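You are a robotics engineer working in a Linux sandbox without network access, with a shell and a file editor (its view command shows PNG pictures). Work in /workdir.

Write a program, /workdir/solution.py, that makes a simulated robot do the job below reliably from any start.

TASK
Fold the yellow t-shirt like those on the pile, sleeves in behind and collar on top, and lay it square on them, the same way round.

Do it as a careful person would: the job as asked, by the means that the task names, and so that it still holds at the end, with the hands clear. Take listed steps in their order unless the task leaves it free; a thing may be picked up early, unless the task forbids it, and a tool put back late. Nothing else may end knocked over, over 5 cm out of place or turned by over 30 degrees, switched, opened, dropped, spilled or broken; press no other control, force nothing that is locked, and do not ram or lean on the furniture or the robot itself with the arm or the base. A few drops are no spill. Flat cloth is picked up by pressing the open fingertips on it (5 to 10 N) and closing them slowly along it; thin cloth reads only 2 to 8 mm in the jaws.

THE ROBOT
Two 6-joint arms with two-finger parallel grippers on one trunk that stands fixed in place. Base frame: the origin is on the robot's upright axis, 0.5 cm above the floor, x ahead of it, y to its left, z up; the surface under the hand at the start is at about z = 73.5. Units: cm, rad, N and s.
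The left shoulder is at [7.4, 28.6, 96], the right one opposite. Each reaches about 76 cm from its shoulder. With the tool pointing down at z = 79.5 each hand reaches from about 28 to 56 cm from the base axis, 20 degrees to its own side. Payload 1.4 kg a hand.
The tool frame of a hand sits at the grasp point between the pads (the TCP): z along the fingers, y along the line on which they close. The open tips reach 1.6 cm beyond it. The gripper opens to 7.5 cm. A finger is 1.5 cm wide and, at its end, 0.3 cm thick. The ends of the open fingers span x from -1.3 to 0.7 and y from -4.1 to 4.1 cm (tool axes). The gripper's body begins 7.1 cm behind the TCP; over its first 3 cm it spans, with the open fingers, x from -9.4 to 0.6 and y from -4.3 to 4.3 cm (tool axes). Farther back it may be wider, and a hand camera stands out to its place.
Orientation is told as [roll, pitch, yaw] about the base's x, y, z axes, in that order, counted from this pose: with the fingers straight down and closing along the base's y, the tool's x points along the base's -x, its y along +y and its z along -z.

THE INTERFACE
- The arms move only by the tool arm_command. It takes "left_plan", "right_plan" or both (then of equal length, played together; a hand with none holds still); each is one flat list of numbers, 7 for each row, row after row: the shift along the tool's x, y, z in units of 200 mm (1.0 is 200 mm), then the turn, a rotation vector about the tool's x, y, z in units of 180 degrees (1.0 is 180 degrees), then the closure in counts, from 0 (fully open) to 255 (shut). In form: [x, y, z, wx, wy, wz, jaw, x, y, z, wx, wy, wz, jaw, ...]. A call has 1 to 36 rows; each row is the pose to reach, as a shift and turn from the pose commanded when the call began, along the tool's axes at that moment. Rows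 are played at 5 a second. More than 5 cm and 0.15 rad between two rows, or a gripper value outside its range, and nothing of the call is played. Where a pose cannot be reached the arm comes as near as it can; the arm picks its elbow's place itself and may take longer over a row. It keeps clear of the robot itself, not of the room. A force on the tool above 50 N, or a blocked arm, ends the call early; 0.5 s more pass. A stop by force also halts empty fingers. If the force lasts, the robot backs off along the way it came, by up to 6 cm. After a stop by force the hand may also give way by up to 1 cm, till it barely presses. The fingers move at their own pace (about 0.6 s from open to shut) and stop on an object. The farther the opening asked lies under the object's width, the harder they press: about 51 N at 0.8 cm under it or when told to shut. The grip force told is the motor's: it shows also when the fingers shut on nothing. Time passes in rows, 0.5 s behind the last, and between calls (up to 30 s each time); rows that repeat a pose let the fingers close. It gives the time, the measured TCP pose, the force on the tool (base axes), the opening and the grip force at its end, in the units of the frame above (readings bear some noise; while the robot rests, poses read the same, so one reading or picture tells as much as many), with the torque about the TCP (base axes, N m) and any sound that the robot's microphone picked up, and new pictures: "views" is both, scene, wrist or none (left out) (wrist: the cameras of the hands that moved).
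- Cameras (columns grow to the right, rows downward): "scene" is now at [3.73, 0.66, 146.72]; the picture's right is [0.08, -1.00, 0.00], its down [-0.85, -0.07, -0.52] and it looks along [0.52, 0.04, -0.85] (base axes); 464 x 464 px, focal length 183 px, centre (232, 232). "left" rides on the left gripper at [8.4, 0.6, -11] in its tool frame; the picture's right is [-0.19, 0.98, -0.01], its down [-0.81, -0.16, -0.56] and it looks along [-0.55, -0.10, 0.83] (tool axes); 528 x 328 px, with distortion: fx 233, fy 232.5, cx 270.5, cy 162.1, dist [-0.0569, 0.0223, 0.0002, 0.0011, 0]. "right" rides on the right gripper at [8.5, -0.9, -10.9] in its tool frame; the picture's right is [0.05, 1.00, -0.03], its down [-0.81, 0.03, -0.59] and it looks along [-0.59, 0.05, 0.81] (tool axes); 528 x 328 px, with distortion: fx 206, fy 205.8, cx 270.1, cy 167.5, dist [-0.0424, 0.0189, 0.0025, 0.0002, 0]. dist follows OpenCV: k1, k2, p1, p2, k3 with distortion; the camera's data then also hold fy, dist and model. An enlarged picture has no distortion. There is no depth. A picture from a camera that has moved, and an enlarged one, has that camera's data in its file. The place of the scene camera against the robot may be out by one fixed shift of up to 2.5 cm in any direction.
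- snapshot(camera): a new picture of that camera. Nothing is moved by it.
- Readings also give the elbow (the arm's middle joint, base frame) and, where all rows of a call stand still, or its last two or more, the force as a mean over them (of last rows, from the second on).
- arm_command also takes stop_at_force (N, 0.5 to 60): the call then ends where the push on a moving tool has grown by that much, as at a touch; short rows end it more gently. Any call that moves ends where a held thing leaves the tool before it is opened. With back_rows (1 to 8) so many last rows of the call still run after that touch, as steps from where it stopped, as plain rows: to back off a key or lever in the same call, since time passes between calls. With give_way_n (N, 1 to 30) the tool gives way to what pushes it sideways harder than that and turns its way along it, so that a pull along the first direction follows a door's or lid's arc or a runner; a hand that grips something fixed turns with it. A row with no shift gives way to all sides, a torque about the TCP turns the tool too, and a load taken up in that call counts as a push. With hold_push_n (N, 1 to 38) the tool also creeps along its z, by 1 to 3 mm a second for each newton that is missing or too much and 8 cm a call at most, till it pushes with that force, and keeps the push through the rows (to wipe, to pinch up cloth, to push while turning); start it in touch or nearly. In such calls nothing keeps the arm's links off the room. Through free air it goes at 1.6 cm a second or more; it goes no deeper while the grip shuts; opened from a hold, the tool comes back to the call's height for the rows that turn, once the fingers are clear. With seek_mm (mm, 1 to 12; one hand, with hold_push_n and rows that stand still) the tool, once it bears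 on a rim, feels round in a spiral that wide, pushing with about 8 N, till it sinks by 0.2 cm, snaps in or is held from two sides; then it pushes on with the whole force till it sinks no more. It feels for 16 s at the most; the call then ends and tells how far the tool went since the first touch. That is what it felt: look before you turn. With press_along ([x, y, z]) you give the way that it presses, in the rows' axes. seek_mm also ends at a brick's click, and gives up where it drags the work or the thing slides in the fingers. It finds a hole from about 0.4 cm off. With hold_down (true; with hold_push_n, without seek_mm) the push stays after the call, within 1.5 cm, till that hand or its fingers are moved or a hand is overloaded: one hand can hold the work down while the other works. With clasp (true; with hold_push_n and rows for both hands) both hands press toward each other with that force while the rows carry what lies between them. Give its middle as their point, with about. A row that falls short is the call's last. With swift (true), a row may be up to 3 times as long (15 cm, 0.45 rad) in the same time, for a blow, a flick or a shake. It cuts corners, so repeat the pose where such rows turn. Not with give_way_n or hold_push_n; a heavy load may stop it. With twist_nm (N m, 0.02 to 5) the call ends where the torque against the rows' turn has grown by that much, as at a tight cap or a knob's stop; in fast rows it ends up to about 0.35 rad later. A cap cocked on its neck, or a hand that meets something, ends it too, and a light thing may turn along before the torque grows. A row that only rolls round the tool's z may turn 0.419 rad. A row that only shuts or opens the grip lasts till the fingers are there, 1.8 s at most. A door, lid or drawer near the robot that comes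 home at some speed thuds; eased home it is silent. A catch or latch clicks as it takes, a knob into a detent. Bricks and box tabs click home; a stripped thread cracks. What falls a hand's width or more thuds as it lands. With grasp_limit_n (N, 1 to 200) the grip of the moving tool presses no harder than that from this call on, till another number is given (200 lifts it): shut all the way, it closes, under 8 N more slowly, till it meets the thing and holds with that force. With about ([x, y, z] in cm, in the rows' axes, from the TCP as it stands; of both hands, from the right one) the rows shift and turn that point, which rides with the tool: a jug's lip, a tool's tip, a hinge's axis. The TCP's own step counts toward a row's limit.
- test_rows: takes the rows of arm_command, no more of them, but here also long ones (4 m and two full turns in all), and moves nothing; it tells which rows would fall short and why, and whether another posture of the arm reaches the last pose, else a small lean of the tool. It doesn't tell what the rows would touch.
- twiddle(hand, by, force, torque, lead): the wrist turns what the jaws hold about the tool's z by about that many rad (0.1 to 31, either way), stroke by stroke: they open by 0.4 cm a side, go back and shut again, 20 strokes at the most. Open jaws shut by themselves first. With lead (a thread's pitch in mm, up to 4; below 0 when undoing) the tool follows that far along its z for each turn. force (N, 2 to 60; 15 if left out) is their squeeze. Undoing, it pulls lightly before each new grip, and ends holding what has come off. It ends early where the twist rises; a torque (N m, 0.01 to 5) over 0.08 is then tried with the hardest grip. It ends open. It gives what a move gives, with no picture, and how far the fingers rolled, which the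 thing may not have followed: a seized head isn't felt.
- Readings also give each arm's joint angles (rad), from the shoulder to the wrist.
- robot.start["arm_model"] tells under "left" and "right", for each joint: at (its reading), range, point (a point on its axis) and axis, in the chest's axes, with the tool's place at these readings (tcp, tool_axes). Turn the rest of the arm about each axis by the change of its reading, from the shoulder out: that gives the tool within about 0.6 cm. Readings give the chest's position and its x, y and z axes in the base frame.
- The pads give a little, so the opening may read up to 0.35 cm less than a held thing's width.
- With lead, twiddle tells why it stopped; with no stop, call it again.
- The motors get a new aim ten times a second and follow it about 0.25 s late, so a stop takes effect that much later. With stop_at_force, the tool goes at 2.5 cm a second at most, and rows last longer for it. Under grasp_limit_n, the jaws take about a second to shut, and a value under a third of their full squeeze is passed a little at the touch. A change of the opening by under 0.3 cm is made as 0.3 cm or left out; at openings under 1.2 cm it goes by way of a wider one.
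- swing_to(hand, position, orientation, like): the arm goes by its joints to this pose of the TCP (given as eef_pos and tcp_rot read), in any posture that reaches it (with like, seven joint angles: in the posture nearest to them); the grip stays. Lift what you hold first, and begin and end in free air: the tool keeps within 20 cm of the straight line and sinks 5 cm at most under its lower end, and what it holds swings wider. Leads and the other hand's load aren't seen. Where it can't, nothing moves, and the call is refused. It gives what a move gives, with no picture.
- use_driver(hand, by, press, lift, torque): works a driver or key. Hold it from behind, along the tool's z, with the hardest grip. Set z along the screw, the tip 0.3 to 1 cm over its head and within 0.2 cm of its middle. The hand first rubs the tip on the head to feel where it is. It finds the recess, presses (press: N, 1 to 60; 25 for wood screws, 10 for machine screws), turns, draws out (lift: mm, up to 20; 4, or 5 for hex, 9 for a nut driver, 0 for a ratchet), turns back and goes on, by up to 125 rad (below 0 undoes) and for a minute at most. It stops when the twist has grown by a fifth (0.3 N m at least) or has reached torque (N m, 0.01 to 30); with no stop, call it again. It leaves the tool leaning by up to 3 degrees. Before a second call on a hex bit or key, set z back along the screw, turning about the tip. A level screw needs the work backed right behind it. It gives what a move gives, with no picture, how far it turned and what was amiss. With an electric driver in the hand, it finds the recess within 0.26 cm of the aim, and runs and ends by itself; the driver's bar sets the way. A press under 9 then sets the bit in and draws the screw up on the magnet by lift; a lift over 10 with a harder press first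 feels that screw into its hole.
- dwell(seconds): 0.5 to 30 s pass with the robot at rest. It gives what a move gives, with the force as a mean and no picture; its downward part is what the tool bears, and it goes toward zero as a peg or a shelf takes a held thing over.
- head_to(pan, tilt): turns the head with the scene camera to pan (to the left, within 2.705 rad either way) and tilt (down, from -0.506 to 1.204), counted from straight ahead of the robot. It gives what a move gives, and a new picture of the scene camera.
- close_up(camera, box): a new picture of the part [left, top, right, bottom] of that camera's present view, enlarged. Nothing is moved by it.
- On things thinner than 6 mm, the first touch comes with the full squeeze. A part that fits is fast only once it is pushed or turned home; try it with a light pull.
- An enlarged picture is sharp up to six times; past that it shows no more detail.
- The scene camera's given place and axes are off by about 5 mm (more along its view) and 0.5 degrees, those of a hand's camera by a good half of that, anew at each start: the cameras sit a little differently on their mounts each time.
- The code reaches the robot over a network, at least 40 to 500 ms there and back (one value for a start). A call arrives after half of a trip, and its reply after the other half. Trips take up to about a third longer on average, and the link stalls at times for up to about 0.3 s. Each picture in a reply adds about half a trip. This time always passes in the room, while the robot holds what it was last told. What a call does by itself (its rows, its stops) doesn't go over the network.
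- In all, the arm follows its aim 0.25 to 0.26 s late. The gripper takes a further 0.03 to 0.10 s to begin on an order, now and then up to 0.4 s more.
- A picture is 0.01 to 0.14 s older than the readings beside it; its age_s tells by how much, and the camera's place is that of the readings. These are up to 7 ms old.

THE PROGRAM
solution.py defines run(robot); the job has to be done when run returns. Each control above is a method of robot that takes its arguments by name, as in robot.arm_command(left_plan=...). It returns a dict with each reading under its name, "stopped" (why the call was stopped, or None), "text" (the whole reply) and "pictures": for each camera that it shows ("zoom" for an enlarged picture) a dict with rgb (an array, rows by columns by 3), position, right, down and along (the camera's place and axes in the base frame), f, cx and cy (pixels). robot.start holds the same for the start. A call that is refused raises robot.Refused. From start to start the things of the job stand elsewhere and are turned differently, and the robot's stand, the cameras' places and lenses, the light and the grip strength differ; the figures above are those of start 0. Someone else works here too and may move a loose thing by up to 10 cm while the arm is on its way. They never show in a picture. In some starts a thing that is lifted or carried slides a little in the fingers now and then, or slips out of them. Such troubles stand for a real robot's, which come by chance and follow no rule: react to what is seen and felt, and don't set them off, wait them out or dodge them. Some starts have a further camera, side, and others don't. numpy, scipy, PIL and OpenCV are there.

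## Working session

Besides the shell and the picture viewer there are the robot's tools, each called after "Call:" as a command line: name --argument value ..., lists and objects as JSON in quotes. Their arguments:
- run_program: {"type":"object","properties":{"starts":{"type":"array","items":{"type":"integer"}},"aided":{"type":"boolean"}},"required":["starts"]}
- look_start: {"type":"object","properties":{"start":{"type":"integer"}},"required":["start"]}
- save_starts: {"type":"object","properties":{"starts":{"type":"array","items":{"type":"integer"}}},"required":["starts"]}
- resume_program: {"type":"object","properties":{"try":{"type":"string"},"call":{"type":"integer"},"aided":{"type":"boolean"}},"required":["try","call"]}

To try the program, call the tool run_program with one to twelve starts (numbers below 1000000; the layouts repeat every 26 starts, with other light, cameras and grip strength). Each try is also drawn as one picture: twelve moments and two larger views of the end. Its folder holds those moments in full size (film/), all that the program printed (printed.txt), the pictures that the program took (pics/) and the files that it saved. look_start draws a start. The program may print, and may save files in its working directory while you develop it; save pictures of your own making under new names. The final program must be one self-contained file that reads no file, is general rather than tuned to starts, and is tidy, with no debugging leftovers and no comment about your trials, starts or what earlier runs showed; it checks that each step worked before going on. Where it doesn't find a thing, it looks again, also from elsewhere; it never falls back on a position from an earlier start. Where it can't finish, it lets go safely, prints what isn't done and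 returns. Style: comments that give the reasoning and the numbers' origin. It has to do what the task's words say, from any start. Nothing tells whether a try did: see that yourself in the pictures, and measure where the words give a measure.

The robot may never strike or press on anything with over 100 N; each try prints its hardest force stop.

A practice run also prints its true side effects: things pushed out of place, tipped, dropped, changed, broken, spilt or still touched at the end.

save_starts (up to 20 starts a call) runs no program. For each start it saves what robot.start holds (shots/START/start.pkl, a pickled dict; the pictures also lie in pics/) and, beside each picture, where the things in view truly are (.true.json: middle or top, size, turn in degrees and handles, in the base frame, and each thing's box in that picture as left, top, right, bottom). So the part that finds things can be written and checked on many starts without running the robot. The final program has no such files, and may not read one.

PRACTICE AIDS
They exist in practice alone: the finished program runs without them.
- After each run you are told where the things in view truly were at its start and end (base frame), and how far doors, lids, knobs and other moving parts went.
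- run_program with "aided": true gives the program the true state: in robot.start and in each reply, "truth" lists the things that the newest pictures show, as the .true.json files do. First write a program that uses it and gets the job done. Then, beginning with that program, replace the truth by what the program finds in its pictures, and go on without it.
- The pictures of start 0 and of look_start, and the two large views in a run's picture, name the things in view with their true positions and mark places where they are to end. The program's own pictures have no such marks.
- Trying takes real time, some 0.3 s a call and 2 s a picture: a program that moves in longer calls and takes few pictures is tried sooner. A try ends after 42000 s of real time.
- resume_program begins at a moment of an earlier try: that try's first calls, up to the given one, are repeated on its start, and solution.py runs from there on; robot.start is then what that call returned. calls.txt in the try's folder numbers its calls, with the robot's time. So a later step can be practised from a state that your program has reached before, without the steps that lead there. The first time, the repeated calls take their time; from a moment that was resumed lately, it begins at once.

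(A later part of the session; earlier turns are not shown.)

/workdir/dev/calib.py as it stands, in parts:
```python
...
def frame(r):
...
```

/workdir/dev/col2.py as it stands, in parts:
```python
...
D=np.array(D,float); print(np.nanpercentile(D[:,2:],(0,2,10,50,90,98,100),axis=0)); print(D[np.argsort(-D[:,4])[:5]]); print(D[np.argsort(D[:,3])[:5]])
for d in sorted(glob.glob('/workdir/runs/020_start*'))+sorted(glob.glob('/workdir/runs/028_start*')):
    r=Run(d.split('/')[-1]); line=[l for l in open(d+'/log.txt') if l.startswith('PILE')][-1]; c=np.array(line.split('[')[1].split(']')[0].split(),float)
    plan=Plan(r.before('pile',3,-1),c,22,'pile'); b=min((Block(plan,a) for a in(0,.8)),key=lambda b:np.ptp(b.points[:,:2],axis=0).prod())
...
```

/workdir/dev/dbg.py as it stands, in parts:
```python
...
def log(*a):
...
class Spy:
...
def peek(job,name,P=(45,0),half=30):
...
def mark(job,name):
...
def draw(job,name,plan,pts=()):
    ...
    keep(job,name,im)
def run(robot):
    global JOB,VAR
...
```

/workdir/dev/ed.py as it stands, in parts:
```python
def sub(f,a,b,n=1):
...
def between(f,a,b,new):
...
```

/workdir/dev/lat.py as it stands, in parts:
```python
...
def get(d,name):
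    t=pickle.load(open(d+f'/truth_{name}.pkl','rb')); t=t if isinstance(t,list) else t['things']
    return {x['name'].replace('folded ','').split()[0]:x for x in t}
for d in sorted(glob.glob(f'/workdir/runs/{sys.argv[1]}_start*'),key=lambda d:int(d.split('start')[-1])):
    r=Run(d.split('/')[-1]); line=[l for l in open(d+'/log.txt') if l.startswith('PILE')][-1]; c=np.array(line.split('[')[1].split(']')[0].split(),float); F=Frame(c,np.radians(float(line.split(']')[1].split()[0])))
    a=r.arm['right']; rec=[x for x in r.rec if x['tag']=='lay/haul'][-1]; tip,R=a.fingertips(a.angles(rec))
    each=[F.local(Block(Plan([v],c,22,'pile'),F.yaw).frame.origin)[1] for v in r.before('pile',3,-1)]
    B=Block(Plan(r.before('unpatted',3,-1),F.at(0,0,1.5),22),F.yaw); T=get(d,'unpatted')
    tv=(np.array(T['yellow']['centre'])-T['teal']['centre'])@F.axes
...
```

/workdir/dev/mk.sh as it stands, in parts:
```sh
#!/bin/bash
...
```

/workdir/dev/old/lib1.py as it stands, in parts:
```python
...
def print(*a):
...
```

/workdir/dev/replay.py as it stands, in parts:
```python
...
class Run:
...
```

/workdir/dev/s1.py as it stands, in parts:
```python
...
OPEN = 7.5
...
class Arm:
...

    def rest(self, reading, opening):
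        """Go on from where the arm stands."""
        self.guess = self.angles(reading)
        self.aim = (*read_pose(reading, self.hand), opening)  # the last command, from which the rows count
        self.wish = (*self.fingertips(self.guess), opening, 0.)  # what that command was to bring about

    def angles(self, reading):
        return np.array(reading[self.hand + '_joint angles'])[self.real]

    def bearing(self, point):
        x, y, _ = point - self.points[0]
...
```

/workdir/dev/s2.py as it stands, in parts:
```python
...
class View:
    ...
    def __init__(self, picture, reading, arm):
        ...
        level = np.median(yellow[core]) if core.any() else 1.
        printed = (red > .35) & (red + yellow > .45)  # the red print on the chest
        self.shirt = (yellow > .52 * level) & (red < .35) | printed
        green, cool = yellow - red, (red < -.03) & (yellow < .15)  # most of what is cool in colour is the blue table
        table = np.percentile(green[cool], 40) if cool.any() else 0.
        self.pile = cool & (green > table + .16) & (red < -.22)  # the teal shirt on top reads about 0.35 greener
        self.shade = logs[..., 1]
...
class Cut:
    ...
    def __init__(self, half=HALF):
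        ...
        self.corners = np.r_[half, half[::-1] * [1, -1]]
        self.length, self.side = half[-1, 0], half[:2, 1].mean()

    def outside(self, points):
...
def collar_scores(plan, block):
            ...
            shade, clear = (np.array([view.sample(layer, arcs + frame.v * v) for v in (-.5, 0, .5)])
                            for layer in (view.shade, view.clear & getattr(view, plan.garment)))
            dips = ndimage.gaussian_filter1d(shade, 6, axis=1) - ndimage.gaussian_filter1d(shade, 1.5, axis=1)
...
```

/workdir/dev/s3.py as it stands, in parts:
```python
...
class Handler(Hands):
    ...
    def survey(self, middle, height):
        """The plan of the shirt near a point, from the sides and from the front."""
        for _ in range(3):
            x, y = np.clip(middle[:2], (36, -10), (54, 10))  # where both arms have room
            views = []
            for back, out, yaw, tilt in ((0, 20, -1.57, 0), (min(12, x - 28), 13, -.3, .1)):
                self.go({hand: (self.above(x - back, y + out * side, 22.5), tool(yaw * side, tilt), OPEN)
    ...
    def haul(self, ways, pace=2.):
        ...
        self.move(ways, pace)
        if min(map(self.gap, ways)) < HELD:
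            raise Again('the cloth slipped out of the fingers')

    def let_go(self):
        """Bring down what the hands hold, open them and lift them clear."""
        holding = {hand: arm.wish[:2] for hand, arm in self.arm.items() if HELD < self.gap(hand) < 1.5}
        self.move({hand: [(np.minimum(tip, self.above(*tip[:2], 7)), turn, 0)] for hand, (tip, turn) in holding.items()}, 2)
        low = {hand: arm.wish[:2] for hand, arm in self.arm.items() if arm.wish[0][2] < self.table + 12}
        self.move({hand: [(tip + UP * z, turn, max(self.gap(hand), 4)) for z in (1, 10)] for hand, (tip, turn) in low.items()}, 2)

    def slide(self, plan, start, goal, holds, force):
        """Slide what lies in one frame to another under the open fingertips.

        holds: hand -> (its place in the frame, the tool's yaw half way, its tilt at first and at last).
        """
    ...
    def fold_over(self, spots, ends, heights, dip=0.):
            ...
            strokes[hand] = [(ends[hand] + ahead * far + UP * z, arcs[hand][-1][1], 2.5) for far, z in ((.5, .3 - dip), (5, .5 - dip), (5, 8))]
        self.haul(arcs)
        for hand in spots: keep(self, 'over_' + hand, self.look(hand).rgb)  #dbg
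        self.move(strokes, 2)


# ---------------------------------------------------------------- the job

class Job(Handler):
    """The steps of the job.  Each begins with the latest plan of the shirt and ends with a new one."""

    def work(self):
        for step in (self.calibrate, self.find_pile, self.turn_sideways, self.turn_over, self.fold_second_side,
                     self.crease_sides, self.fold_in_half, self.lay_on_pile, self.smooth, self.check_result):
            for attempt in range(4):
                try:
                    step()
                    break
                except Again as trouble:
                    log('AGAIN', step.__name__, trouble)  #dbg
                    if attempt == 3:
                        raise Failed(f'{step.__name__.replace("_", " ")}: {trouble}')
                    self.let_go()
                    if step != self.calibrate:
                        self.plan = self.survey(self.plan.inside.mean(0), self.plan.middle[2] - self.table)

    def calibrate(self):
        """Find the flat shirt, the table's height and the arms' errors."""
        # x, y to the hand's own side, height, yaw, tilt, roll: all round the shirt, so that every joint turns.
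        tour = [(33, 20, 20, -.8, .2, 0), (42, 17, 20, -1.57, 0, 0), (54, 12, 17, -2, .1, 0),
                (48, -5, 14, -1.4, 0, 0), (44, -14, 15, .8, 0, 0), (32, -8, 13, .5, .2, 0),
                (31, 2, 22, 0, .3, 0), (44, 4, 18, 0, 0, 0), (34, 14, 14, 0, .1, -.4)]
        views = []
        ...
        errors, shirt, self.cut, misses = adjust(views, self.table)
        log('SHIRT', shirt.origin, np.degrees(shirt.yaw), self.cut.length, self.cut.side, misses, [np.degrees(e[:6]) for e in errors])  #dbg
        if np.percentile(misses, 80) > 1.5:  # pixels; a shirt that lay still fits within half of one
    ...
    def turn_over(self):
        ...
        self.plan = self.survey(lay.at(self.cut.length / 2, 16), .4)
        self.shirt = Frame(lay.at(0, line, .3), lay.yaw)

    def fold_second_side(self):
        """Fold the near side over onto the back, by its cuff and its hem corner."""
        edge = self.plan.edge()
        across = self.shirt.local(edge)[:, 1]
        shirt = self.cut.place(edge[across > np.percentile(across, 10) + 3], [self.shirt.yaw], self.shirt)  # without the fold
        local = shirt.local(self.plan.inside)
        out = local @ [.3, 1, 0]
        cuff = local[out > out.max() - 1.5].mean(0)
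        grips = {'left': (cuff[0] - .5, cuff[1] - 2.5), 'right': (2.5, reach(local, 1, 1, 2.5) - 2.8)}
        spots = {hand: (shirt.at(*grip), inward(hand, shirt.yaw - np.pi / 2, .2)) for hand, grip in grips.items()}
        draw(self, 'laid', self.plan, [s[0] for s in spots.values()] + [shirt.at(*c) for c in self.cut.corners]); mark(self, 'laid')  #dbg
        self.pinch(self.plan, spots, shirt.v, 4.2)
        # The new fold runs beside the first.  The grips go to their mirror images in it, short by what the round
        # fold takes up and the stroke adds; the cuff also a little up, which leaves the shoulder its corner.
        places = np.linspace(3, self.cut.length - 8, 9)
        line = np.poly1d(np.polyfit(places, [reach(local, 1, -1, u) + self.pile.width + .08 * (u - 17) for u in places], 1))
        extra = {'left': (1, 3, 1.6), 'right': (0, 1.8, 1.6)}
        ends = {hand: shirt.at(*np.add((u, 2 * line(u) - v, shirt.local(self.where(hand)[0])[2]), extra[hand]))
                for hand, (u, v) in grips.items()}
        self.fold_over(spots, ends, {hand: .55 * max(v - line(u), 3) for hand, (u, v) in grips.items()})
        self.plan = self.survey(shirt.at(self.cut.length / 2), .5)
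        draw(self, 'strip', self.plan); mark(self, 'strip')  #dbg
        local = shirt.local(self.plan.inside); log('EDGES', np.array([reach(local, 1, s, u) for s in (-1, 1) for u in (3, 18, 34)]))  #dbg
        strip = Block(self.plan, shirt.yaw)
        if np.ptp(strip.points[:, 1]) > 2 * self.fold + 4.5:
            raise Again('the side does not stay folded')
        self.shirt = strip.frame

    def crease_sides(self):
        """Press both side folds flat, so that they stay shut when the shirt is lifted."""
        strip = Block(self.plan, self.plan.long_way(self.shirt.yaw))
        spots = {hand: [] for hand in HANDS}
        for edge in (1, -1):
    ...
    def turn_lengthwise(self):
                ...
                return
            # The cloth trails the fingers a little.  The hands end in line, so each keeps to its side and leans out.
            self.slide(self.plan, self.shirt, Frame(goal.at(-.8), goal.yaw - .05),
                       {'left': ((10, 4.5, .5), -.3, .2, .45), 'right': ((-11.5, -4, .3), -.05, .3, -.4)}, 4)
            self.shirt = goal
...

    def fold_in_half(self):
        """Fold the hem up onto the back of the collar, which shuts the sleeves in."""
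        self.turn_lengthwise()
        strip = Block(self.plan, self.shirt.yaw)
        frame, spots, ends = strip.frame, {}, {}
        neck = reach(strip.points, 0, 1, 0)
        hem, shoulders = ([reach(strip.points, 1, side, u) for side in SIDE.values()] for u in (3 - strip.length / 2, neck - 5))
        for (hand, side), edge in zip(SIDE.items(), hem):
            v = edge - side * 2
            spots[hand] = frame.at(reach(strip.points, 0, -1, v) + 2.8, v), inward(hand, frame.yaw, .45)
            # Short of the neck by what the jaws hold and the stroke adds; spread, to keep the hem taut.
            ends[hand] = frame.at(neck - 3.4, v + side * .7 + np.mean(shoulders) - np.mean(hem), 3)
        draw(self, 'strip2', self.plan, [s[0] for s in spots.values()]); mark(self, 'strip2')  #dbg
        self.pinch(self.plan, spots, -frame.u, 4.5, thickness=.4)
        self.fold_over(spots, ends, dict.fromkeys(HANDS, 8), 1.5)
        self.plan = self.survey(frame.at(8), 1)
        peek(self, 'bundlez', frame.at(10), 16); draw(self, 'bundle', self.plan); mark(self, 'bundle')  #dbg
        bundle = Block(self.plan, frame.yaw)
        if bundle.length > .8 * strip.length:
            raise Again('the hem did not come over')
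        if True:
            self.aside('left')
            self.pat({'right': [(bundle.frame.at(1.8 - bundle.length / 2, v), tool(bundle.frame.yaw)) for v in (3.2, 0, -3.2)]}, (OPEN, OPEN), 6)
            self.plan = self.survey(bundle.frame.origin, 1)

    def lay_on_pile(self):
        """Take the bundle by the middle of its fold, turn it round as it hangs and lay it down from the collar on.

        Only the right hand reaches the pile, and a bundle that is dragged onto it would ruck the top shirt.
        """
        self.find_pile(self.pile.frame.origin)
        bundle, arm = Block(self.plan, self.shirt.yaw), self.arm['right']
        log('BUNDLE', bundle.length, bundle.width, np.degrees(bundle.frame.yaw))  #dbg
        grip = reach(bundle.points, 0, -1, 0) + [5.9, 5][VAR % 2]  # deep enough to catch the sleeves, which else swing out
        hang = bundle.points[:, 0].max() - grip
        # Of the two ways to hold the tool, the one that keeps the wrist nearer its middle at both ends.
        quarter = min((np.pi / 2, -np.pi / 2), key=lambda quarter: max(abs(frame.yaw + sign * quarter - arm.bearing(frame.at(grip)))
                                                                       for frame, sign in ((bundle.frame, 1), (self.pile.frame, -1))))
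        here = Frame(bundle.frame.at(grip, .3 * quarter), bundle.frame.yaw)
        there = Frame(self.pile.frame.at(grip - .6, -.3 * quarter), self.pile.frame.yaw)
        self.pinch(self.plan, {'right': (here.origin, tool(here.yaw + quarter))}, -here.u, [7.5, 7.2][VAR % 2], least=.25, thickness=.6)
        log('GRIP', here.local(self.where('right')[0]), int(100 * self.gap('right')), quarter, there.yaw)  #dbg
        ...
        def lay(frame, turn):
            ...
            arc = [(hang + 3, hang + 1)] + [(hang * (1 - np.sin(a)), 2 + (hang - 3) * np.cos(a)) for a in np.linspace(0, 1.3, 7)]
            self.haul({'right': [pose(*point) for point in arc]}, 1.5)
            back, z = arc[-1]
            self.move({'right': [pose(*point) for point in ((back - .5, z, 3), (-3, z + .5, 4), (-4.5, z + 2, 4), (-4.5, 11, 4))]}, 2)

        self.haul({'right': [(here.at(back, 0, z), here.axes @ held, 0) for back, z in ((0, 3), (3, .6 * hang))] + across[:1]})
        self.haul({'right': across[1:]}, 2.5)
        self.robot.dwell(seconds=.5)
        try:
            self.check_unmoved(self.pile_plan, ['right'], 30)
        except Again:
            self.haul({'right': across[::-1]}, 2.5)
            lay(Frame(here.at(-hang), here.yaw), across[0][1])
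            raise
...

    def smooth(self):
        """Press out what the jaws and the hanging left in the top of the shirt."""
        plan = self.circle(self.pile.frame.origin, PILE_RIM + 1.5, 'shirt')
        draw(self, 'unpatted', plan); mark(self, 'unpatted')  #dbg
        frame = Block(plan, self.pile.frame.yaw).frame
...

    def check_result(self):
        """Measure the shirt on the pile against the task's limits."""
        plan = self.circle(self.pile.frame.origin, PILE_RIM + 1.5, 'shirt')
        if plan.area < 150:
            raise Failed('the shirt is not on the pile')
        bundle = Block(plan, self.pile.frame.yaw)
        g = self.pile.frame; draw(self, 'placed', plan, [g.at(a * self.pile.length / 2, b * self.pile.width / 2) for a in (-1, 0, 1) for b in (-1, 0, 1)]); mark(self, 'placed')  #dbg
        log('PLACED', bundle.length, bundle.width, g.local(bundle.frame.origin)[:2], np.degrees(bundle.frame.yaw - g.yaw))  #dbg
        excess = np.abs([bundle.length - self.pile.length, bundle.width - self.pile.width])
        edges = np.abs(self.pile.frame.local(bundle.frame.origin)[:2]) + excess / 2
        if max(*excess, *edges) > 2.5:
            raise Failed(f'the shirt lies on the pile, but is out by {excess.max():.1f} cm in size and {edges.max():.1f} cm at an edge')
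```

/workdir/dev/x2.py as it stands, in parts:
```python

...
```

```bash
cd /workdir/dev && cat > side.py <<'E'
from replay import *
import sys
np.set_printoptions(precision=1,formatter={'float':lambda x:f'{x:+.1f}'})
def T(t):
    t=t if isinstance(t,list) else t['things']
    return {x['name'].replace('folded ','').split()[0]:x for x in t}
rows=[]
for d in sorted(glob.glob('/workdir/runs/028_start*')+glob.glob('/workdir/runs/027_start*'),key=lambda d:(int(d.split('start')[-1]),d)):
    r=Run(d.split('/')[-1])
    pin=[x for x in r.rec if x['tag']=='lay_on_pile/pinch']
    if len(pin)!=1 or pin[0]['right_opening']<.64: continue
    pin=pin[0]; lay=[x for x in r.rec if x['tag']=='lay/haul'][-1]
    a=r.arm['right']; p0,R0=a.fingertips(a.angles(pin)); p1,R1=a.fingertips(a.angles(lay))
    sv=[s for s in r.shots if s[1].startswith('survey') or 'listcomp' in s[1]]; sv=[s for s in sv if s[0]<pin['n']][-4:]
    plan=Plan([r.view(s) for s in sv],np.r_[p0[0]+4,p0[1],r.table+1],36); B=Block(plan,0.).frame
    y0=[T(x['truth'])['yellow'] for x in r.rec if x.get('truth') and x['n']<pin['n'] and 'yellow' in T(x['truth'])][-1]
    t0=[T(x['truth'])['teal'] for x in r.rec if x.get('truth') and x['n']<pin['n'] and 'teal' in T(x['truth'])][-1]
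    line=[l for l in open(d+'/log.txt') if l.startswith('PILE')][-1]; c=np.array(line.split('[')[1].split(']')[0].split(),float)
    plan=Plan(r.before('pile',3,-1),c,22,'pile')
    b=min((Block(plan,a_) for a_ in(0,.8)),key=lambda b:np.ptp(b.points[:,:2],axis=0).prod()); F=Block(plan,wrap(b.frame.yaw+collar_scores(plan,b).argmax()*np.pi/2)).frame
    out=[]
    for name in ('unpatted','placed'):
        t=T(pickle.load(open(d+f'/truth_{name}.pkl','rb'))); Bf=Block(Plan(r.before(name,3,-1),F.at(0,0,1.5),22),F.yaw)
        out+=[*((np.array(t['yellow']['centre'])-t['teal']['centre'])@F.axes)[:2],((np.array(t['yellow']['neck'])-t['teal']['centre'])@F.axes)[1],*F.local(Bf.frame.origin)[:2],np.degrees(wrap(Bf.frame.yaw-F.yaw))]
    mv=((np.array(t['teal']['centre'])-t0['centre'])@F.axes)[:2]
    row=np.r_[B.local(np.array(y0['centre']))[:2],B.local(np.array(y0['neck']))[1],B.local(p0)[:2],F.local(np.array(t0['centre']))[:2],F.local(p1)[:2],out,mv]; rows.append(row)
    print(d.split('/')[-1].replace('_start','/').ljust(7),'bun',row[:3],'tip',row[3:5],'pile',row[5:7],'tip',row[7:9],'true',row[9:12],'seen',row[12:15],'| true',row[15:18],'seen',row[18:21],'mv',row[21:])
for f in (np.mean,np.std):
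    row=f(rows,axis=0); print(f.__name__.ljust(7),'bun',row[:3],'tip',row[3:5],'pile',row[5:7],'tip',row[7:9],'true',row[9:12],'seen',row[12:15],'| true',row[15:18],'seen',row[18:21],'mv',row[21:])
E
python side.py
```

```text
027/0   bun [+1.2 -0.7 +2.0] tip [-5.4 +0.6] pile [+2.7 +0.2] tip [-4.4 -0.8] true [+1.1 -0.0 -7.1] seen [+1.6 +0.3 -9.1] | true [+0.8 -0.0 -6.7] seen [+1.0 +0.4 -6.6] mv [-0.0 -0.1]
028/0   bun [+0.5 -0.9 +0.8] tip [-4.6 +0.3] pile [+2.6 +0.3] tip [-3.0 -0.7] true [-1.4 +0.2 -1.6] seen [-0.2 +0.3 -4.8] | true [-1.8 +0.5 -1.4] seen [-0.9 +0.7 -3.8] mv [-0.1 +0.0]
028/1   bun [-2.0 -0.3 +0.1] tip [-6.6 +0.3] pile [-0.2 +0.5] tip [-4.3 -0.5] true [-1.8 -0.0 +0.6] seen [-0.1 +0.5 +5.5] | true [-2.5 -0.0 +0.1] seen [-1.2 +0.3 +4.9] mv [-0.2 -0.1]
027/2   bun [-2.5 +0.3 +1.7] tip [-5.7 +0.2] pile [-1.1 +0.7] tip [-4.6 -0.5] true [-1.5 -0.5 -1.1] seen [-0.1 -0.3 +4.3] | true [-1.8 -0.5 -1.5] seen [-0.7 -0.3 +3.6] mv [-0.1 -0.0]
028/2   bun [-2.6 +0.7 +1.1] tip [-5.1 +0.2] pile [-1.2 +0.7] tip [-3.6 -0.5] true [-1.4 -1.2 -1.4] seen [-0.1 -0.8 -1.5] | true [-1.9 -1.4 -1.8] seen [-1.0 -1.3 +0.7] mv [-0.1 -0.2]
028/3   bun [-1.2 -0.0 +0.6] tip [-6.1 +0.3] pile [+0.9 +0.2] tip [-4.7 -0.0] true [-1.8 -0.2 +0.5] seen [-0.3 -0.3 +8.3] | true [-1.9 +0.3 +0.6] seen [-0.7 +0.5 +2.9] mv [-0.0 +0.1]
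028/5   bun [-2.2 +0.1 +0.6] tip [-5.8 +0.3] pile [-0.9 +0.7] tip [-4.0 -0.7] true [-0.9 -0.9 -0.3] seen [+0.6 -0.3 +2.8] | true [-1.2 -1.2 -0.9] seen [+0.1 -0.6 +2.5] mv [-0.1 -0.2]
027/6   bun [+0.2 +0.5 +2.2] tip [-5.8 +0.5] pile [+1.5 +1.3] tip [-5.0 -0.3] true [-1.1 +0.0 -0.1] seen [+0.2 +0.2 +2.2] | true [-1.1 -0.2 -0.7] seen [+0.0 -0.1 +1.6] mv [-0.1 -0.2]
028/6   bun [+0.1 +0.6 +0.2] tip [-4.5 +0.6] pile [+1.6 +1.2] tip [-3.5 -0.7] true [-1.2 -0.8 +1.0] seen [+0.5 -0.6 +3.3] | true [-1.4 -0.9 +0.6] seen [-0.3 -0.5 +3.9] mv [-0.1 -0.2]
027/8   bun [-1.4 -0.3 +1.5] tip [-6.0 +0.5] pile [-0.0 +0.6] tip [-4.8 -0.3] true [-1.7 -1.4 -2.4] seen [-0.3 -1.5 +8.0] | true [-1.8 +0.3 +0.3] seen [-0.8 +1.3 +5.3] mv [-0.2 +0.5]
028/8   bun [-1.6 +0.0 -0.1] tip [-5.3 +0.4] pile [-0.0 +0.6] tip [-3.8 -0.3] true [-2.1 -2.1 -3.2] seen [-0.9 -2.5 -3.1] | true [-2.2 +0.0 +0.5] seen [-0.8 +1.8 -3.9] mv [-0.1 +1.0]
028/9   bun [-1.1 +0.6 +0.9] tip [-6.0 +0.2] pile [+0.6 +0.9] tip [-4.2 -0.4] true [-0.7 +0.0 +1.3] seen [+0.7 +0.3 +9.2] | true [-0.7 -0.3 +0.9] seen [+0.4 -0.3 +5.8] mv [-0.0 -0.3]
028/11  bun [-2.1 +0.7 -0.0] tip [-6.2 +0.4] pile [-0.1 +1.2] tip [-4.9 -0.3] true [-2.1 -2.0 -1.9] seen [-0.5 -1.6 -3.2] | true [-2.5 -2.1 -2.4] seen [-1.4 -1.7 -4.5] mv [-0.2 +0.0]
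027/12  bun [-0.9 -0.0 +1.0] tip [-5.6 +0.4] pile [+1.0 +0.4] tip [-4.9 -0.1] true [-2.4 -0.2 -0.2] seen [-1.0 -0.1 +7.2] | true [-2.7 -0.0 +0.0] seen [-1.3 +0.5 +5.0] mv [-0.1 -0.0]
028/12  bun [-1.2 -0.0 +0.7] tip [-4.1 +0.5] pile [+1.1 +0.6] tip [-2.9 -0.2] true [-1.6 -0.4 +0.0] seen [+0.0 -0.1 +9.2] | true [-1.4 -0.3 +0.1] seen [-0.2 +0.5 +4.2] mv [-0.1 -0.0]
027/14  bun [-1.7 +0.7 +2.3] tip [-6.1 +0.2] pile [+1.4 +1.2] tip [-4.9 -0.4] true [-1.6 -0.2 -1.0] seen [-0.2 -0.0 +2.4] | true [-1.8 -0.8 -1.3] seen [-0.7 -0.6 +2.7] mv [-0.2 -0.4]
028/14  bun [-1.7 +0.9 +0.3] tip [-5.1 +0.3] pile [+1.4 +1.4] tip [-3.8 -0.6] true [-1.8 -1.1 -0.8] seen [-0.5 -0.7 +1.1] | true [-1.9 -1.6 -1.1] seen [-0.8 -1.3 +1.5] mv [-0.2 -0.2]
028/15  bun [-0.7 +0.2 +0.4] tip [-5.9 +1.2] pile [+1.5 +1.2] tip [-4.7 -0.5] true [-0.4 -0.1 +0.3] seen [+0.7 -0.2 +8.0] | true [-1.0 -0.2 -0.8] seen [-0.0 +0.2 +2.6] mv [-0.1 -0.1]
mean    bun [-1.2 +0.2 +0.9] tip [-5.5 +0.4] pile [+0.7 +0.8] tip [-4.2 -0.4] true [-1.3 -0.6 -1.0] seen [-0.0 -0.4 +2.8] | true [-1.6 -0.5 -0.9] seen [-0.5 -0.0 +1.6] mv [-0.1 -0.0]
std     bun [+1.0 +0.5 +0.7] tip [+0.6 +0.2] pile [+1.1 +0.4] tip [+0.6 +0.2] true [+0.8 +0.7 +1.9] seen [+0.6 +0.8 +5.2] | true [+0.8 +0.7 +1.7] seen [+0.6 +0.9 +3.7] mv [+0.1 +0.3]
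```

```bash
cd /workdir/dev && cat > hemw.py <<'E'
from replay import *
import sys
np.set_printoptions(precision=1,formatter={'float':lambda x:f'{x:+.1f}'})
for d in sorted(glob.glob(f'/workdir/runs/{sys.argv[1]}_start*'),key=lambda d:(int(d.split('start')[-1]),d)):
    r=Run(d.split('/')[-1]); o=[]
    try:
      for name,yaw in (('creased',np.pi/2),('strip2',0)):
        plan=Plan(r.before(name,4,0),np.r_[48,0,r.table+.5],36); B=Block(plan,plan.long_way(yaw))
        o+=[np.array([reach(B.points,1,s,u) for u in (3-B.length/2,B.length/2-6) for s in (-1,1)]),round(B.length,1)]
      o+=[B.frame.origin[:2],round(np.degrees(B.frame.yaw))]
      plan=Plan(r.before('laid',4,0),np.r_[44,2,r.table+.4],36); S=Frame([49.3,-17,r.table+.3],np.pi/2)
      edge=plan.edge(); ac=S.local(edge)[:,1]; sh=r.cut.place(edge[ac>np.percentile(ac,10)+3],[S.yaw],S)
      local=S.local(plan.inside); hem=reach(local,0,-1,0); places=np.linspace(3,r.cut.length-8,9)
      sl,off=np.polyfit(places,[reach(local,1,-1,hem+u) for u in places],1); F=Frame(S.at(hem,off+8.3),S.yaw+sl)
      o+=['laid',round(plan.area/cv2.contourArea(np.float32(r.cut.corners)),2),np.ptp(F.local(plan.inside),axis=0)[:2]-[r.cut.half[:,0].max(),0],sh.local(F.origin)[:2],round(np.degrees(F.yaw-sh.yaw),1)]
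    except Exception as e: o.append(repr(e))
    print(d.split('start')[-1].rjust(3),*o)
E
python hemw.py 028
```

```text
  0 [-7.9 +7.2 -7.9 +7.7] 38.8 [-7.9 +6.5 -8.3 +7.5] 38.3 [+45.1 +0.6] 3 laid 0.72 [-0.4 +34.2] [+0.8 +1.3] -4.6
  1 [-8.5 +7.9 -8.8 +8.5] 37.8 [-8.3 +8.0 -8.7 +8.4] 37.9 [+46.1 +0.5] -1 laid 0.73 [-0.8 +32.9] [+0.4 -0.0] -0.1
  2 [-8.2 +8.3 -8.5 +8.3] 37.2 [-8.5 +8.0 -8.6 +8.0] 37.1 [+46.1 +0.9] 1 laid 0.72 [-1.0 +31.4] [+1.0 -1.0] 3.3
  3 [-8.0 +7.8 -9.0 +8.6] 37.6 [-7.6 +6.9 -9.3 +8.6] 37.7 [+46.2 +0.5] -2 laid 0.71 [-1.4 +32.5] [+0.6 +0.4] 0.3
  5 [-8.1 +7.5 -8.4 +8.0] 36.7 [-6.6 +5.8 -8.3 +7.8] 37.0 [+46.6 +0.8] 1 laid 0.69 [-2.3 +31.9] [+1.7 -0.9] 4.1
  6 [-8.0 +8.3 -8.7 +8.8] 37.5 [-7.2 +7.2 -8.7 +8.4] 37.2 [+46.2 +0.5] 1 laid 0.71 [-1.3 +32.7] [+0.7 +0.4] -0.1
  8 [-7.8 +7.4 -9.1 +8.7] 37.4 [-7.4 +7.5 -8.7 +8.4] 37.2 [+45.6 +0.1] -1 laid 0.73 [-1.1 +32.3] [+0.4 -0.8] 1.9
  9 [-8.6 +8.0 -9.0 +8.7] 37.5 [-8.5 +7.9 -9.1 +8.3] 37.5 [+45.2 +0.5] 0 laid 0.73 [-1.1 +32.7] [+0.5 -0.5] 0.9
 11 [-7.6 +7.9 -8.9 +9.0] 37.4 [-7.9 +7.9 -9.1 +8.9] 37.7 [+46.2 +0.7] 0 laid 0.7 [-1.5 +31.0] [+1.0 -0.1] 2.6
 12 [-8.4 +7.4 -8.9 +8.7] 37.6 [-6.9 +5.3 -9.3 +8.3] 37.0 [+46.6 +0.3] 1 laid 0.72 [-0.4 +32.6] [+0.5 +0.8] -1.5
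 14 [-8.4 +7.8 -8.5 +8.3] 36.9 [-7.9 +7.6 -8.5 +8.5] 37.3 [+45.7 +0.7] 2 laid 0.71 [-1.7 +32.0] [+0.9 -0.1] 1.7
 15 [-8.1 +7.9 -8.7 +8.7] 38.1 [-8.0 +7.8 -8.5 +8.4] 38.2 [+46.0 +0.6] 1 laid 0.71 [-1.6 +34.3] [+0.8 +0.1] 0.0
```

```bash
cd /workdir/dev && cat > col.py <<'E'
from replay import *
import sys
np.set_printoptions(precision=1,formatter={'float':lambda x:f'{x:+.1f}'})
for d in sorted(glob.glob(f'/workdir/runs/{sys.argv[1]}_start*'),key=lambda d:(int(d.split('start')[-1]),d)):
    r=Run(d.split('/')[-1])
    line=[l for l in open(d+'/log.txt') if l.startswith('PILE')][-1]; c=np.array(line.split('[')[1].split(']')[0].split(),float)
    plan=Plan(r.before('pile',3,-1),c,22,'pile')
    b=min((Block(plan,a_) for a_ in(0,.8)),key=lambda b:np.ptp(b.points[:,:2],axis=0).prod()); F=Block(plan,wrap(b.frame.yaw+collar_scores(plan,b).argmax()*np.pi/2)).frame
    plan=Plan(r.before('placed',3,-1),F.at(0,0,1.5),22); B=Block(plan,F.yaw); sc=collar_scores(plan,B)*1000
    plan=Plan(r.before('laid',4,0),np.r_[44,2,r.table+.4],36); S=Frame([49.3,-17,r.table+.3],np.pi/2)
    edge=plan.edge(); ac=S.local(edge)[:,1]; sh=r.cut.place(edge[ac>np.percentile(ac,10)+3],[S.yaw],S); L=sh.local(plan.inside); v=reach(L,1,1,2.5)-2.8
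    print(d.split('start')[-1].rjust(3),sc,'hem inset %.1f'%(2.5-reach(L,0,-1,v)))
E
python col.py 028
```

```text
  0 [+48.3 +20.7 +26.9 +13.4] hem inset 2.1
  1 [+61.6 +34.4 +97.4 +33.1] hem inset 2.0
  2 [+65.9 +24.3 +42.4 +35.3] hem inset 2.2
  3 [+58.2 +31.3 +20.0 +35.0] hem inset 2.0
  5 [+57.0 +21.5 +137.3 +22.6] hem inset 1.9
  6 [+58.0 +10.4 +146.3 +36.1] hem inset 2.1
  8 [+55.8 +37.3 +27.5 +43.9] hem inset 2.2
  9 [+72.5 +31.9 +133.8 +17.6] hem inset 2.1
 11 [+42.6 +31.3 +69.8 +28.0] hem inset 2.0
 12 [+83.6 +20.1 +89.7 +23.8] hem inset 2.2
 14 [+105.7 +20.3 +57.4 +19.6] hem inset 2.0
 15 [+80.7 +11.1 +58.0 +22.8] hem inset 2.1
```

```bash
cd /workdir/dev && python - <<'E'
from ed import *
sub('s2.py',"""        printed = (red > .35) & (red + yellow > .45)  # the red print on the chest
        self.shirt = (yellow > .52 * level) & (red < .35) | printed
""","""        self.printed = (red > .35) & (red + yellow > .45)  # the red print on the chest
        self.shirt = (yellow > .52 * level) & (red < .35) | self.printed
""")
sub('s2.py',"view.clear & getattr(view, plan.garment)))","view.clear & getattr(view, plan.garment) & ~view.printed))")
sub('s2.py',"green > table + .16","green > table + .15")
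E
python col.py 028; python col.py 027
```

```text
  0 [+48.3 +10.1 +0.0 +8.0] hem inset 2.1
  1 [+62.7 +6.1 +0.5 +31.6] hem inset 2.0
  2 [+67.3 +8.3 +0.0 +12.7] hem inset 2.2
  3 [+58.3 +28.5 +0.9 +14.3] hem inset 2.0
  5 [+58.1 +12.0 +0.0 +5.8] hem inset 1.9
  6 [+58.9 +5.5 +0.0 +17.0] hem inset 2.1
  8 [+55.8 +37.5 +0.0 +43.9] hem inset 2.2
  9 [+72.3 +8.1 +0.0 +13.9] hem inset 2.1
 11 [+43.6 +15.4 +1.0 +23.5] hem inset 2.0
 12 [+84.0 +7.6 +0.0 +14.1] hem inset 2.2
 14 [+104.7 +5.7 +0.0 +11.4] hem inset 2.0
 15 [+80.6 +8.7 +0.0 +12.4] hem inset 2.1
  0 [+16.6 +39.7 +3.4 +18.3] hem inset 1.3
  1 [+18.6 +72.5 +0.0 +18.6] hem inset 2.2
  2 [+57.6 +20.0 +0.0 +14.5] hem inset 2.1
  3 [+48.1 +16.6 +0.0 +7.5] hem inset 1.9
  5 [+48.8 +9.8 +5.0 +8.8] hem inset 1.5
  6 [+68.8 +12.2 +0.0 +5.7] hem inset 2.0
  8 [+74.0 +12.7 +0.0 +22.2] hem inset 2.0
  9 [+18.9 +41.2 +20.6 +1.8] hem inset 1.8
 11 [+67.4 +12.1 +0.0 +12.0] hem inset 2.0
 12 [+96.5 +9.9 +0.0 +7.8] hem inset 2.2
 14 [+61.7 +8.5 +0.0 +32.4] hem inset 2.0
 15 [+18.5 +11.3 +2.6 +14.9] hem inset 2.0
```

```bash
cd /workdir/dev && python - <<'E'
from ed import *
# ---- s1
sub('s1.py','''    def rest(self, reading, opening):
        """Go on from where the arm stands."""
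        self.guess = self.angles(reading)
        self.aim = (*read_pose(reading, self.hand), opening)  # the last command, from which the rows count
        self.wish = (*self.fingertips(self.guess), opening, 0.)  # what that command was to bring about
''','''    def rest(self, reading, opening):
        """At the start and after a stop, the commanded pose is the measured one."""
        self.aim = (*read_pose(reading, self.hand), opening)  # the last command, from which the rows count
        self.resume(reading)

    def resume(self, reading):
        """Plan on from where the arm stands."""
        self.guess = self.angles(reading)
        self.wish = (*self.fingertips(self.guess), self.aim[2], 0.)  # what the last command was to bring about
''')
# ---- let_go
between('s3.py','    def let_go(self):','    def slide(self','''    def let_go(self):
        """Bring down what the hands hold, open them and lift them clear, each toward its own side."""
        for arm in self.arm.values():
            arm.resume(self.reading)
        holding = {hand: arm.wish[:2] for hand, arm in self.arm.items() if HELD < self.gap(hand) < 1.5}
        self.move({hand: [(np.minimum(tip, self.above(*tip[:2], 7)), turn, 0)] for hand, (tip, turn) in holding.items()}, 2)
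        low = {hand: arm.wish[:2] for hand, arm in self.arm.items() if arm.wish[0][2] < self.table + 12}
        self.move({hand: [(tip + [0, out * SIDE[hand], z], turn, max(self.gap(hand), 4)) for out, z in ((0, 1), (0, 4), (3, 10))]
                   for hand, (tip, turn) in low.items()}, 2)

''')
# ---- fold_over
sub('s3.py','''        self.haul(arcs)
''','''        try:
            self.haul(arcs)
        except Again:
            # Past the top of the arc the cloth falls the right way by itself; before it, what is still held goes back.
            done = min(np.argmin([np.linalg.norm(pose[0] - self.where(hand)[0]) for pose in arc]) for hand, arc in arcs.items())
            self.move({hand: arc[done:] if done > 5 else arc[done::-1] for hand, arc in arcs.items()}, 2)
            if done <= 5:
                raise
''')
# ---- work
between('s3.py','    def work(self):','    def calibrate(self','''    def work(self):
        """Take the steps in turn; where one goes wrong, let go, look again and repeat it."""
        on_table = [self.turn_over, self.fold_second_side, self.crease_sides, self.fold_in_half, self.crease_fold, self.lay_on_pile]
        self.undone = [self.calibrate, self.find_pile, *on_table, self.smooth, self.check_result]
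        troubles = 0
        while self.undone:
            try:
                if troubles:
                    self.let_go()
                    if self.undone[0] in on_table:
                        self.plan = self.survey(self.plan.inside.mean(0), self.plan.middle[2] - self.table)
                self.undone[0]()
                self.undone, troubles = self.undone[1:], 0
            except Again as trouble:
                log('AGAIN', self.undone[0].__name__, trouble)  #dbg
                troubles += 1
                if troubles > 3:
                    raise
                print(f'Looking again: {trouble}')

''')
sub('s3.py','''        for _ in range(3):
            self.shirt = self.cut.place(''','''        for _ in range(3):
            if self.plan.area < .85 * self.cut.area:  # with one side folded in it covers 0.7 of its cut
                raise Failed('the shirt no longer lies flat')
            self.shirt = self.cut.place(''')
sub('s2.py','''        self.length, self.side = half[-1, 0], half[:2, 1].mean()
''','''        self.length, self.area = half[-1, 0], cv2.contourArea(np.float32(self.corners))
''')
sub('s3.py',"self.cut.length, self.cut.side, misses","self.cut.length, misses")
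sub('s3.py','''        self.shirt = Frame(lay.at(0, line, .3), lay.yaw)
''','''        self.shirt = Frame(lay.at(0, line, .3), lay.yaw)
        length, width, _ = np.ptp(self.shirt.local(self.plan.inside), axis=0)
        if abs(length - self.cut.length) > 5 or abs(width - hang) > 5:
            raise Failed('the shirt did not come to lie flat with its side tucked under')
''')
between('s3.py','    def fold_second_side(self):','    def crease_sides(self','''    def fold_second_side(self):
        """Fold the near side over onto the back, by its cuff and its hem corner."""
        # Count from the first fold, the far edge, and from the hem.
        local = self.shirt.local(self.plan.inside)
        hem, places = np.percentile(local[:, 0], 1), np.linspace(3, self.cut.length - 8, 9)
        slope, across = np.polyfit(places, [reach(local, 1, -1, hem + u) for u in places], 1)
        frame = Frame(self.shirt.at(hem, across), self.shirt.yaw + slope)
        local = frame.local(self.plan.inside)
        out = local @ [.3, 1, 0]
        cuff, corner = local[out > out.max() - 1.5].mean(0), reach(local, 1, 1, 3) - 2.8
        grips = {'left': (cuff[0] - .5, cuff[1] - 2.5), 'right': (reach(local, 0, -1, corner) + 2.1, corner)}
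        # The new fold narrows the strip toward the hem, whose corners else show beside the shoulders in the end.
        line = np.poly1d([.07, self.pile.width - 1.15])
        grips = {hand: (u, v) for hand, (u, v) in grips.items() if v > line(u)}
        spots = {hand: (frame.at(*grip), inward(hand, frame.yaw - np.pi / 2, .2)) for hand, grip in grips.items()}
        draw(self, 'laid', self.plan, [s[0] for s in spots.values()] + [frame.at(u, v) for u in (0, 18, 36) for v in (0, line(u))]); mark(self, 'laid')  #dbg
        self.pinch(self.plan, spots, frame.v, 4.2)
        # The grips go to their mirror images in the fold, short by what its rounding takes up and the stroke adds;
        # the cuff also a little up, which leaves the shoulder its corner.
        extra = {'left': (1, 3, 1.6), 'right': (0, 1.8, 1.6)}
        ends = {hand: frame.at(*np.add((u, 2 * line(u) - v, frame.local(self.where(hand)[0])[2]), extra[hand]))
                for hand, (u, v) in grips.items()}
        self.fold_over(spots, ends, {hand: .55 * max(v - line(u), 3) for hand, (u, v) in grips.items()})
        self.plan = self.survey(frame.at(self.cut.length / 2, self.fold), .5)
        draw(self, 'strip', self.plan); mark(self, 'strip')  #dbg
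        local = frame.local(self.plan.inside); log('EDGES', np.array([reach(local, 1, s, u) for s in (-1, 1) for u in (3, 18, 34)]))  #dbg
        strip = Block(self.plan, frame.yaw)
        if np.ptp(strip.points[:, 1]) > 2 * self.fold + 4.5:
            raise Again('the side does not stay folded')
        self.shirt = strip.frame

''')
sub('s3.py',"if min(map(self.gap, ways)) < HELD:","if any(self.gap(hand) < HELD for hand in ways):")
sub('s3.py',"""            # The cloth trails the fingers a little.  The hands end in line, so each keeps to its side and leans out.
""","""            # The cloth trails the fingers a little, and rucks ahead of them at the thin hem, which is therefore
            # held on its leading side.  The hands end in line, so each leans out to its own side.
""")
sub('s3.py',"((-11.5, -4, .3), -.05, .3, -.4)","((-11.5, 1, .3), -.05, .3, -.4)")
between('s3.py','    def fold_in_half(self):','    def lay_on_pile(self','''    def fold_in_half(self):
        """Fold the hem up onto the back of the collar, which shuts the sleeves in."""
        self.turn_lengthwise()
        strip = Block(self.plan, self.shirt.yaw)
        frame, spots, ends = strip.frame, {}, {}
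        neck = reach(strip.points, 0, 1, 0)
        hem, shoulders = ([reach(strip.points, 1, side, u) for side in (1, -1)] for u in (3 - strip.length / 2, neck - 5))
        half = max(np.ptp(hem) / 2 - 2, 5.4)  # any closer and the grippers would touch
        for hand, side in SIDE.items():
            v = np.mean(hem) + side * half
            spots[hand] = frame.at(reach(strip.points, 0, -1, v - side * .5) + 2.8, v), inward(hand, frame.yaw, .5)
            # Short of the neck by what the jaws hold and the stroke adds; spread, to keep the hem taut.
            ends[hand] = frame.at(neck - 3.4 + side * .3, np.mean(shoulders) + side * (half + .7), 3)
        draw(self, 'strip2', self.plan, [s[0] for s in spots.values()]); mark(self, 'strip2')  #dbg
        self.pinch(self.plan, spots, -frame.u, 4.5, thickness=.4)
        self.fold_over(spots, ends, dict.fromkeys(HANDS, 8), 1.5)
        self.plan = self.survey(frame.at(8), 1)
        peek(self, 'bundlez', frame.at(10), 16); draw(self, 'bundle', self.plan); mark(self, 'bundle')  #dbg
        if Block(self.plan, frame.yaw).length > .8 * strip.length:
            raise Again('the hem did not come over')

    def bundle(self):
        """The folded shirt on the table, if it is about the size of those on the pile."""
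        bundle = Block(self.plan, self.shirt.yaw)
        if max(abs(bundle.length - self.pile.length), abs(bundle.width - self.pile.width)) > 5:
            raise Failed(f'the folded shirt measures {bundle.length:.0f} by {bundle.width:.0f} cm, unlike those on the pile')
        return bundle

    def crease_fold(self):
        """Press the cross fold flat, so that the jaws later take all its layers."""
        bundle = self.bundle()
        self.aside('left')
        self.pat({'right': [(bundle.frame.at(1.8 - bundle.length / 2, v), tool(bundle.frame.yaw)) for v in (3.2, 0, -3.2)]},
                 (OPEN, OPEN), 6)
        self.plan = self.survey(bundle.frame.origin, 1)

''')
sub('s3.py',"bundle, arm = Block(self.plan, self.shirt.yaw), self.arm['right']","bundle, arm = self.bundle(), self.arm['right']")
sub('s3.py',"+ [5.9, 5][VAR % 2]","+ 5.6")
sub('s3.py',"[7.5, 7.2][VAR % 2]","OPEN")
sub('s3.py',"self.pile.frame.at(grip - .6, -.3 * quarter)","self.pile.frame.at(grip - .3, -.1 * quarter)")
sub('s3.py','''            self.haul({'right': [pose(*point) for point in arc]}, 1.5)
            back, z = arc[-1]
            self.move({'right': [pose(*point) for point in ((back - .5, z, 3), (-3, z + .5, 4), (-4.5, z + 2, 4), (-4.5, 11, 4))]}, 2)
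''','''            back, z = arc[-1]
            leave = (back - .5, z, 3), (-3, z + .5, 4), (-4.5, z + 2, 4), (-4.5, 11, 4)
            try:
                self.move({'right': [pose(*point) for point in arc]}, 1.5)
                self.move({'right': [pose(*point) for point in leave]}, 2)
            except Again:  # it is down by now, and the next look tells how it lies
                self.let_go()
''')
sub('s3.py',"lay(Frame(here.at(-hang), here.yaw), across[0][1])","lay(Frame(here.at(-hang, 0, -2), here.yaw), across[0][1])")
between('s3.py','    def check_result(self):',None,'''    def check_result(self):
        """Measure the shirt on the pile against the limits for a neat fold."""
        plan = self.on_pile()
        bundle = Block(plan, self.pile.frame.yaw)
        g = self.pile.frame; draw(self, 'placed', plan, [g.at(a * self.pile.length / 2, b * self.pile.width / 2) for a in (-1, 0, 1) for b in (-1, 0, 1)]); mark(self, 'placed')  #dbg
        size = np.array([bundle.length, bundle.width])
        excess = np.abs(size - [self.pile.length, self.pile.width])
        edges = np.abs(self.pile.frame.local(bundle.frame.origin)[:2]) + excess / 2
        sticking = np.abs(bundle.points[:, :2]).max(0) - size / 2
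        print(f'The shirt lies on the pile: size within {excess.max():.1f} cm, edges within {edges.max():.1f} cm, '
              f'nothing sticking out by over {sticking.max():.1f} cm.')
        if max(*excess, *edges) > 2.5 or sticking.max() > 1.5:
            raise Failed('it does not lie there neatly')
        if collar_scores(plan, bundle).argmax() != 0:
            raise Failed('its collar does not show where the pile has its own')


def run(robot):
    job = Job(robot)
    try:
        job.work()
    except (Failed, robot.Refused, ValueError, IndexError) as trouble:  # the last two: a picture too empty to measure
        print(f'Not done: {", ".join(step.__name__.replace("_", " ") for step in job.undone)} ({trouble}).')
    try:
        job.let_go()
        for hand in HANDS:
            job.aside(hand)
    except (Failed, robot.Refused) as trouble:
        print(f'The hands are not clear of the work ({trouble}).')
''')
between('s3.py','    def smooth(self):',"        draw(self, 'unpatted'",'''    def on_pile(self):
        """The plan of the shirt on the pile."""
        plan = self.circle(self.pile.frame.origin, PILE_RIM + 1.5, 'shirt')
        if plan.area < 150:
            raise Again('the shirt is not on the pile')
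        return plan

    def smooth(self):
        """Press out what the jaws and the hanging left in the top of the shirt."""
        plan = self.on_pile()
''')
between('dbg.py','def run(robot):',None,'''_run=run
_init=Job.__init__
def init(self,robot):
    global JOB
    JOB=self; _init(self,robot)
Job.__init__=init
_work=Job.work
def work(self):
    try: _work(self)
    except Exception: log(traceback.format_exc()); raise
Job.work=work
def run(robot):
    spy=Spy(robot)
    try: _run(spy)
    except Exception as e: log(traceback.format_exc()); print('EXC',repr(e))
    pickle.dump(spy.rec,open('log.pkl','wb')); pickle.dump({k:v for k,v in robot.start.items() if k!='pictures'},open('start.pkl','wb'))
''')
E
./mk.sh x2.py; python -m pyflakes ../solution.py 2>&1 | head; ls; sed -n '/def lay_on_pile/,/def on_pile/p' s3.py
```

```text
python3.13: No module named pyflakes
a.png
b.png
cal.pkl
calib.py
calib2.py
calib3.py
calib4.py
col.py
col2.py
crop.py
dbg.py
ed.py
fin.py
hang.py
hemw.py
lat.py
lib0.py
mk.sh
mont.py
old
replay.py
s1.py
s2.py
s3.py
side.py
st.py
stack.py
sum.sh
t.py
tools.py
tr.py
v.png
v.py
v2.png
vis0.py
watch.py
x1.py
x2.py
z.py
    def lay_on_pile(self):
        """Take the bundle by the middle of its fold, turn it round as it hangs and lay it down from the collar on.

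        Only the right hand reaches the pile, and a bundle that is dragged onto it would ruck the top shirt.
        """
        self.find_pile(self.pile.frame.origin)
        bundle, arm = self.bundle(), self.arm['right']
        log('BUNDLE', bundle.length, bundle.width, np.degrees(bundle.frame.yaw))  #dbg
        grip = reach(bundle.points, 0, -1, 0) + 5.6  # deep enough to catch the sleeves, which else swing out
        hang = bundle.points[:, 0].max() - grip
        # Of the two ways to hold the tool, the one that keeps the wrist nearer its middle at both ends.
        quarter = min((np.pi / 2, -np.pi / 2), key=lambda quarter: max(abs(frame.yaw + sign * quarter - arm.bearing(frame.at(grip)))
                                                                       for frame, sign in ((bundle.frame, 1), (self.pile.frame, -1))))
        here = Frame(bundle.frame.at(grip, .3 * quarter), bundle.frame.yaw)
        there = Frame(self.pile.frame.at(grip - .3, -.1 * quarter), self.pile.frame.yaw)
        self.pinch(self.plan, {'right': (here.origin, tool(here.yaw + quarter))}, -here.u, OPEN, least=.25, thickness=.6)
        log('GRIP', here.local(self.where('right')[0]), int(100 * self.gap('right')), quarter, there.yaw)  #dbg
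        held = rot([0, .1, 0]) @ here.axes.T @ self.where('right')[1]
        swing = there.yaw - here.yaw - 2 * quarter
        across = [(here.at(3, 0, hang + 5) * (1 - part) + there.at(hang + 3, 0, hang + 3) * part,
                   rot(UP * swing * part) @ here.axes @ held, 0) for part in np.linspace(0, 1, 7)]

        def lay(frame, turn):
            def pose(back, z, gap=0):
                return frame.at(back, 0, z), rot(frame.v * np.interp(back, (2, hang), (-.6, 0))) @ turn, gap

            # The collar lands just beyond its place and the hand goes round it in a quarter circle.
            arc = [(hang + 3, hang + 1)] + [(hang * (1 - np.sin(a)), 2 + (hang - 3) * np.cos(a)) for a in np.linspace(0, 1.3, 7)]
            back, z = arc[-1]
            leave = (back - .5, z, 3), (-3, z + .5, 4), (-4.5, z + 2, 4), (-4.5, 11, 4)
            try:
                self.move({'right': [pose(*point) for point in arc]}, 1.5)
                self.move({'right': [pose(*point) for point in leave]}, 2)
            except Again:  # it is down by now, and the next look tells how it lies
                self.let_go()

        self.haul({'right': [(here.at(back, 0, z), here.axes @ held, 0) for back, z in ((0, 3), (3, .6 * hang))] + across[:1]})
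        self.haul({'right': across[1:]}, 2.5)
        self.robot.dwell(seconds=.5)
        try:
            self.check_unmoved(self.pile_plan, ['right'], 30)
        except Again:
            self.haul({'right': across[::-1]}, 2.5)
            lay(Frame(here.at(-hang, 0, -2), here.yaw), across[0][1])
            raise
        lay(there, across[-1][1])

    def on_pile(self):
```

```bash
cd /workdir/dev && python - <<'E'
from ed import *
sub('s3.py',"if abs(length - self.cut.length) > 5 or abs(width - hang) > 5:","if max(abs(length - self.cut.length), abs(width - hang)) > 7:  # a sleeve left out would add 13")
E
./mk.sh x2.py
```

```text
(no output)
```

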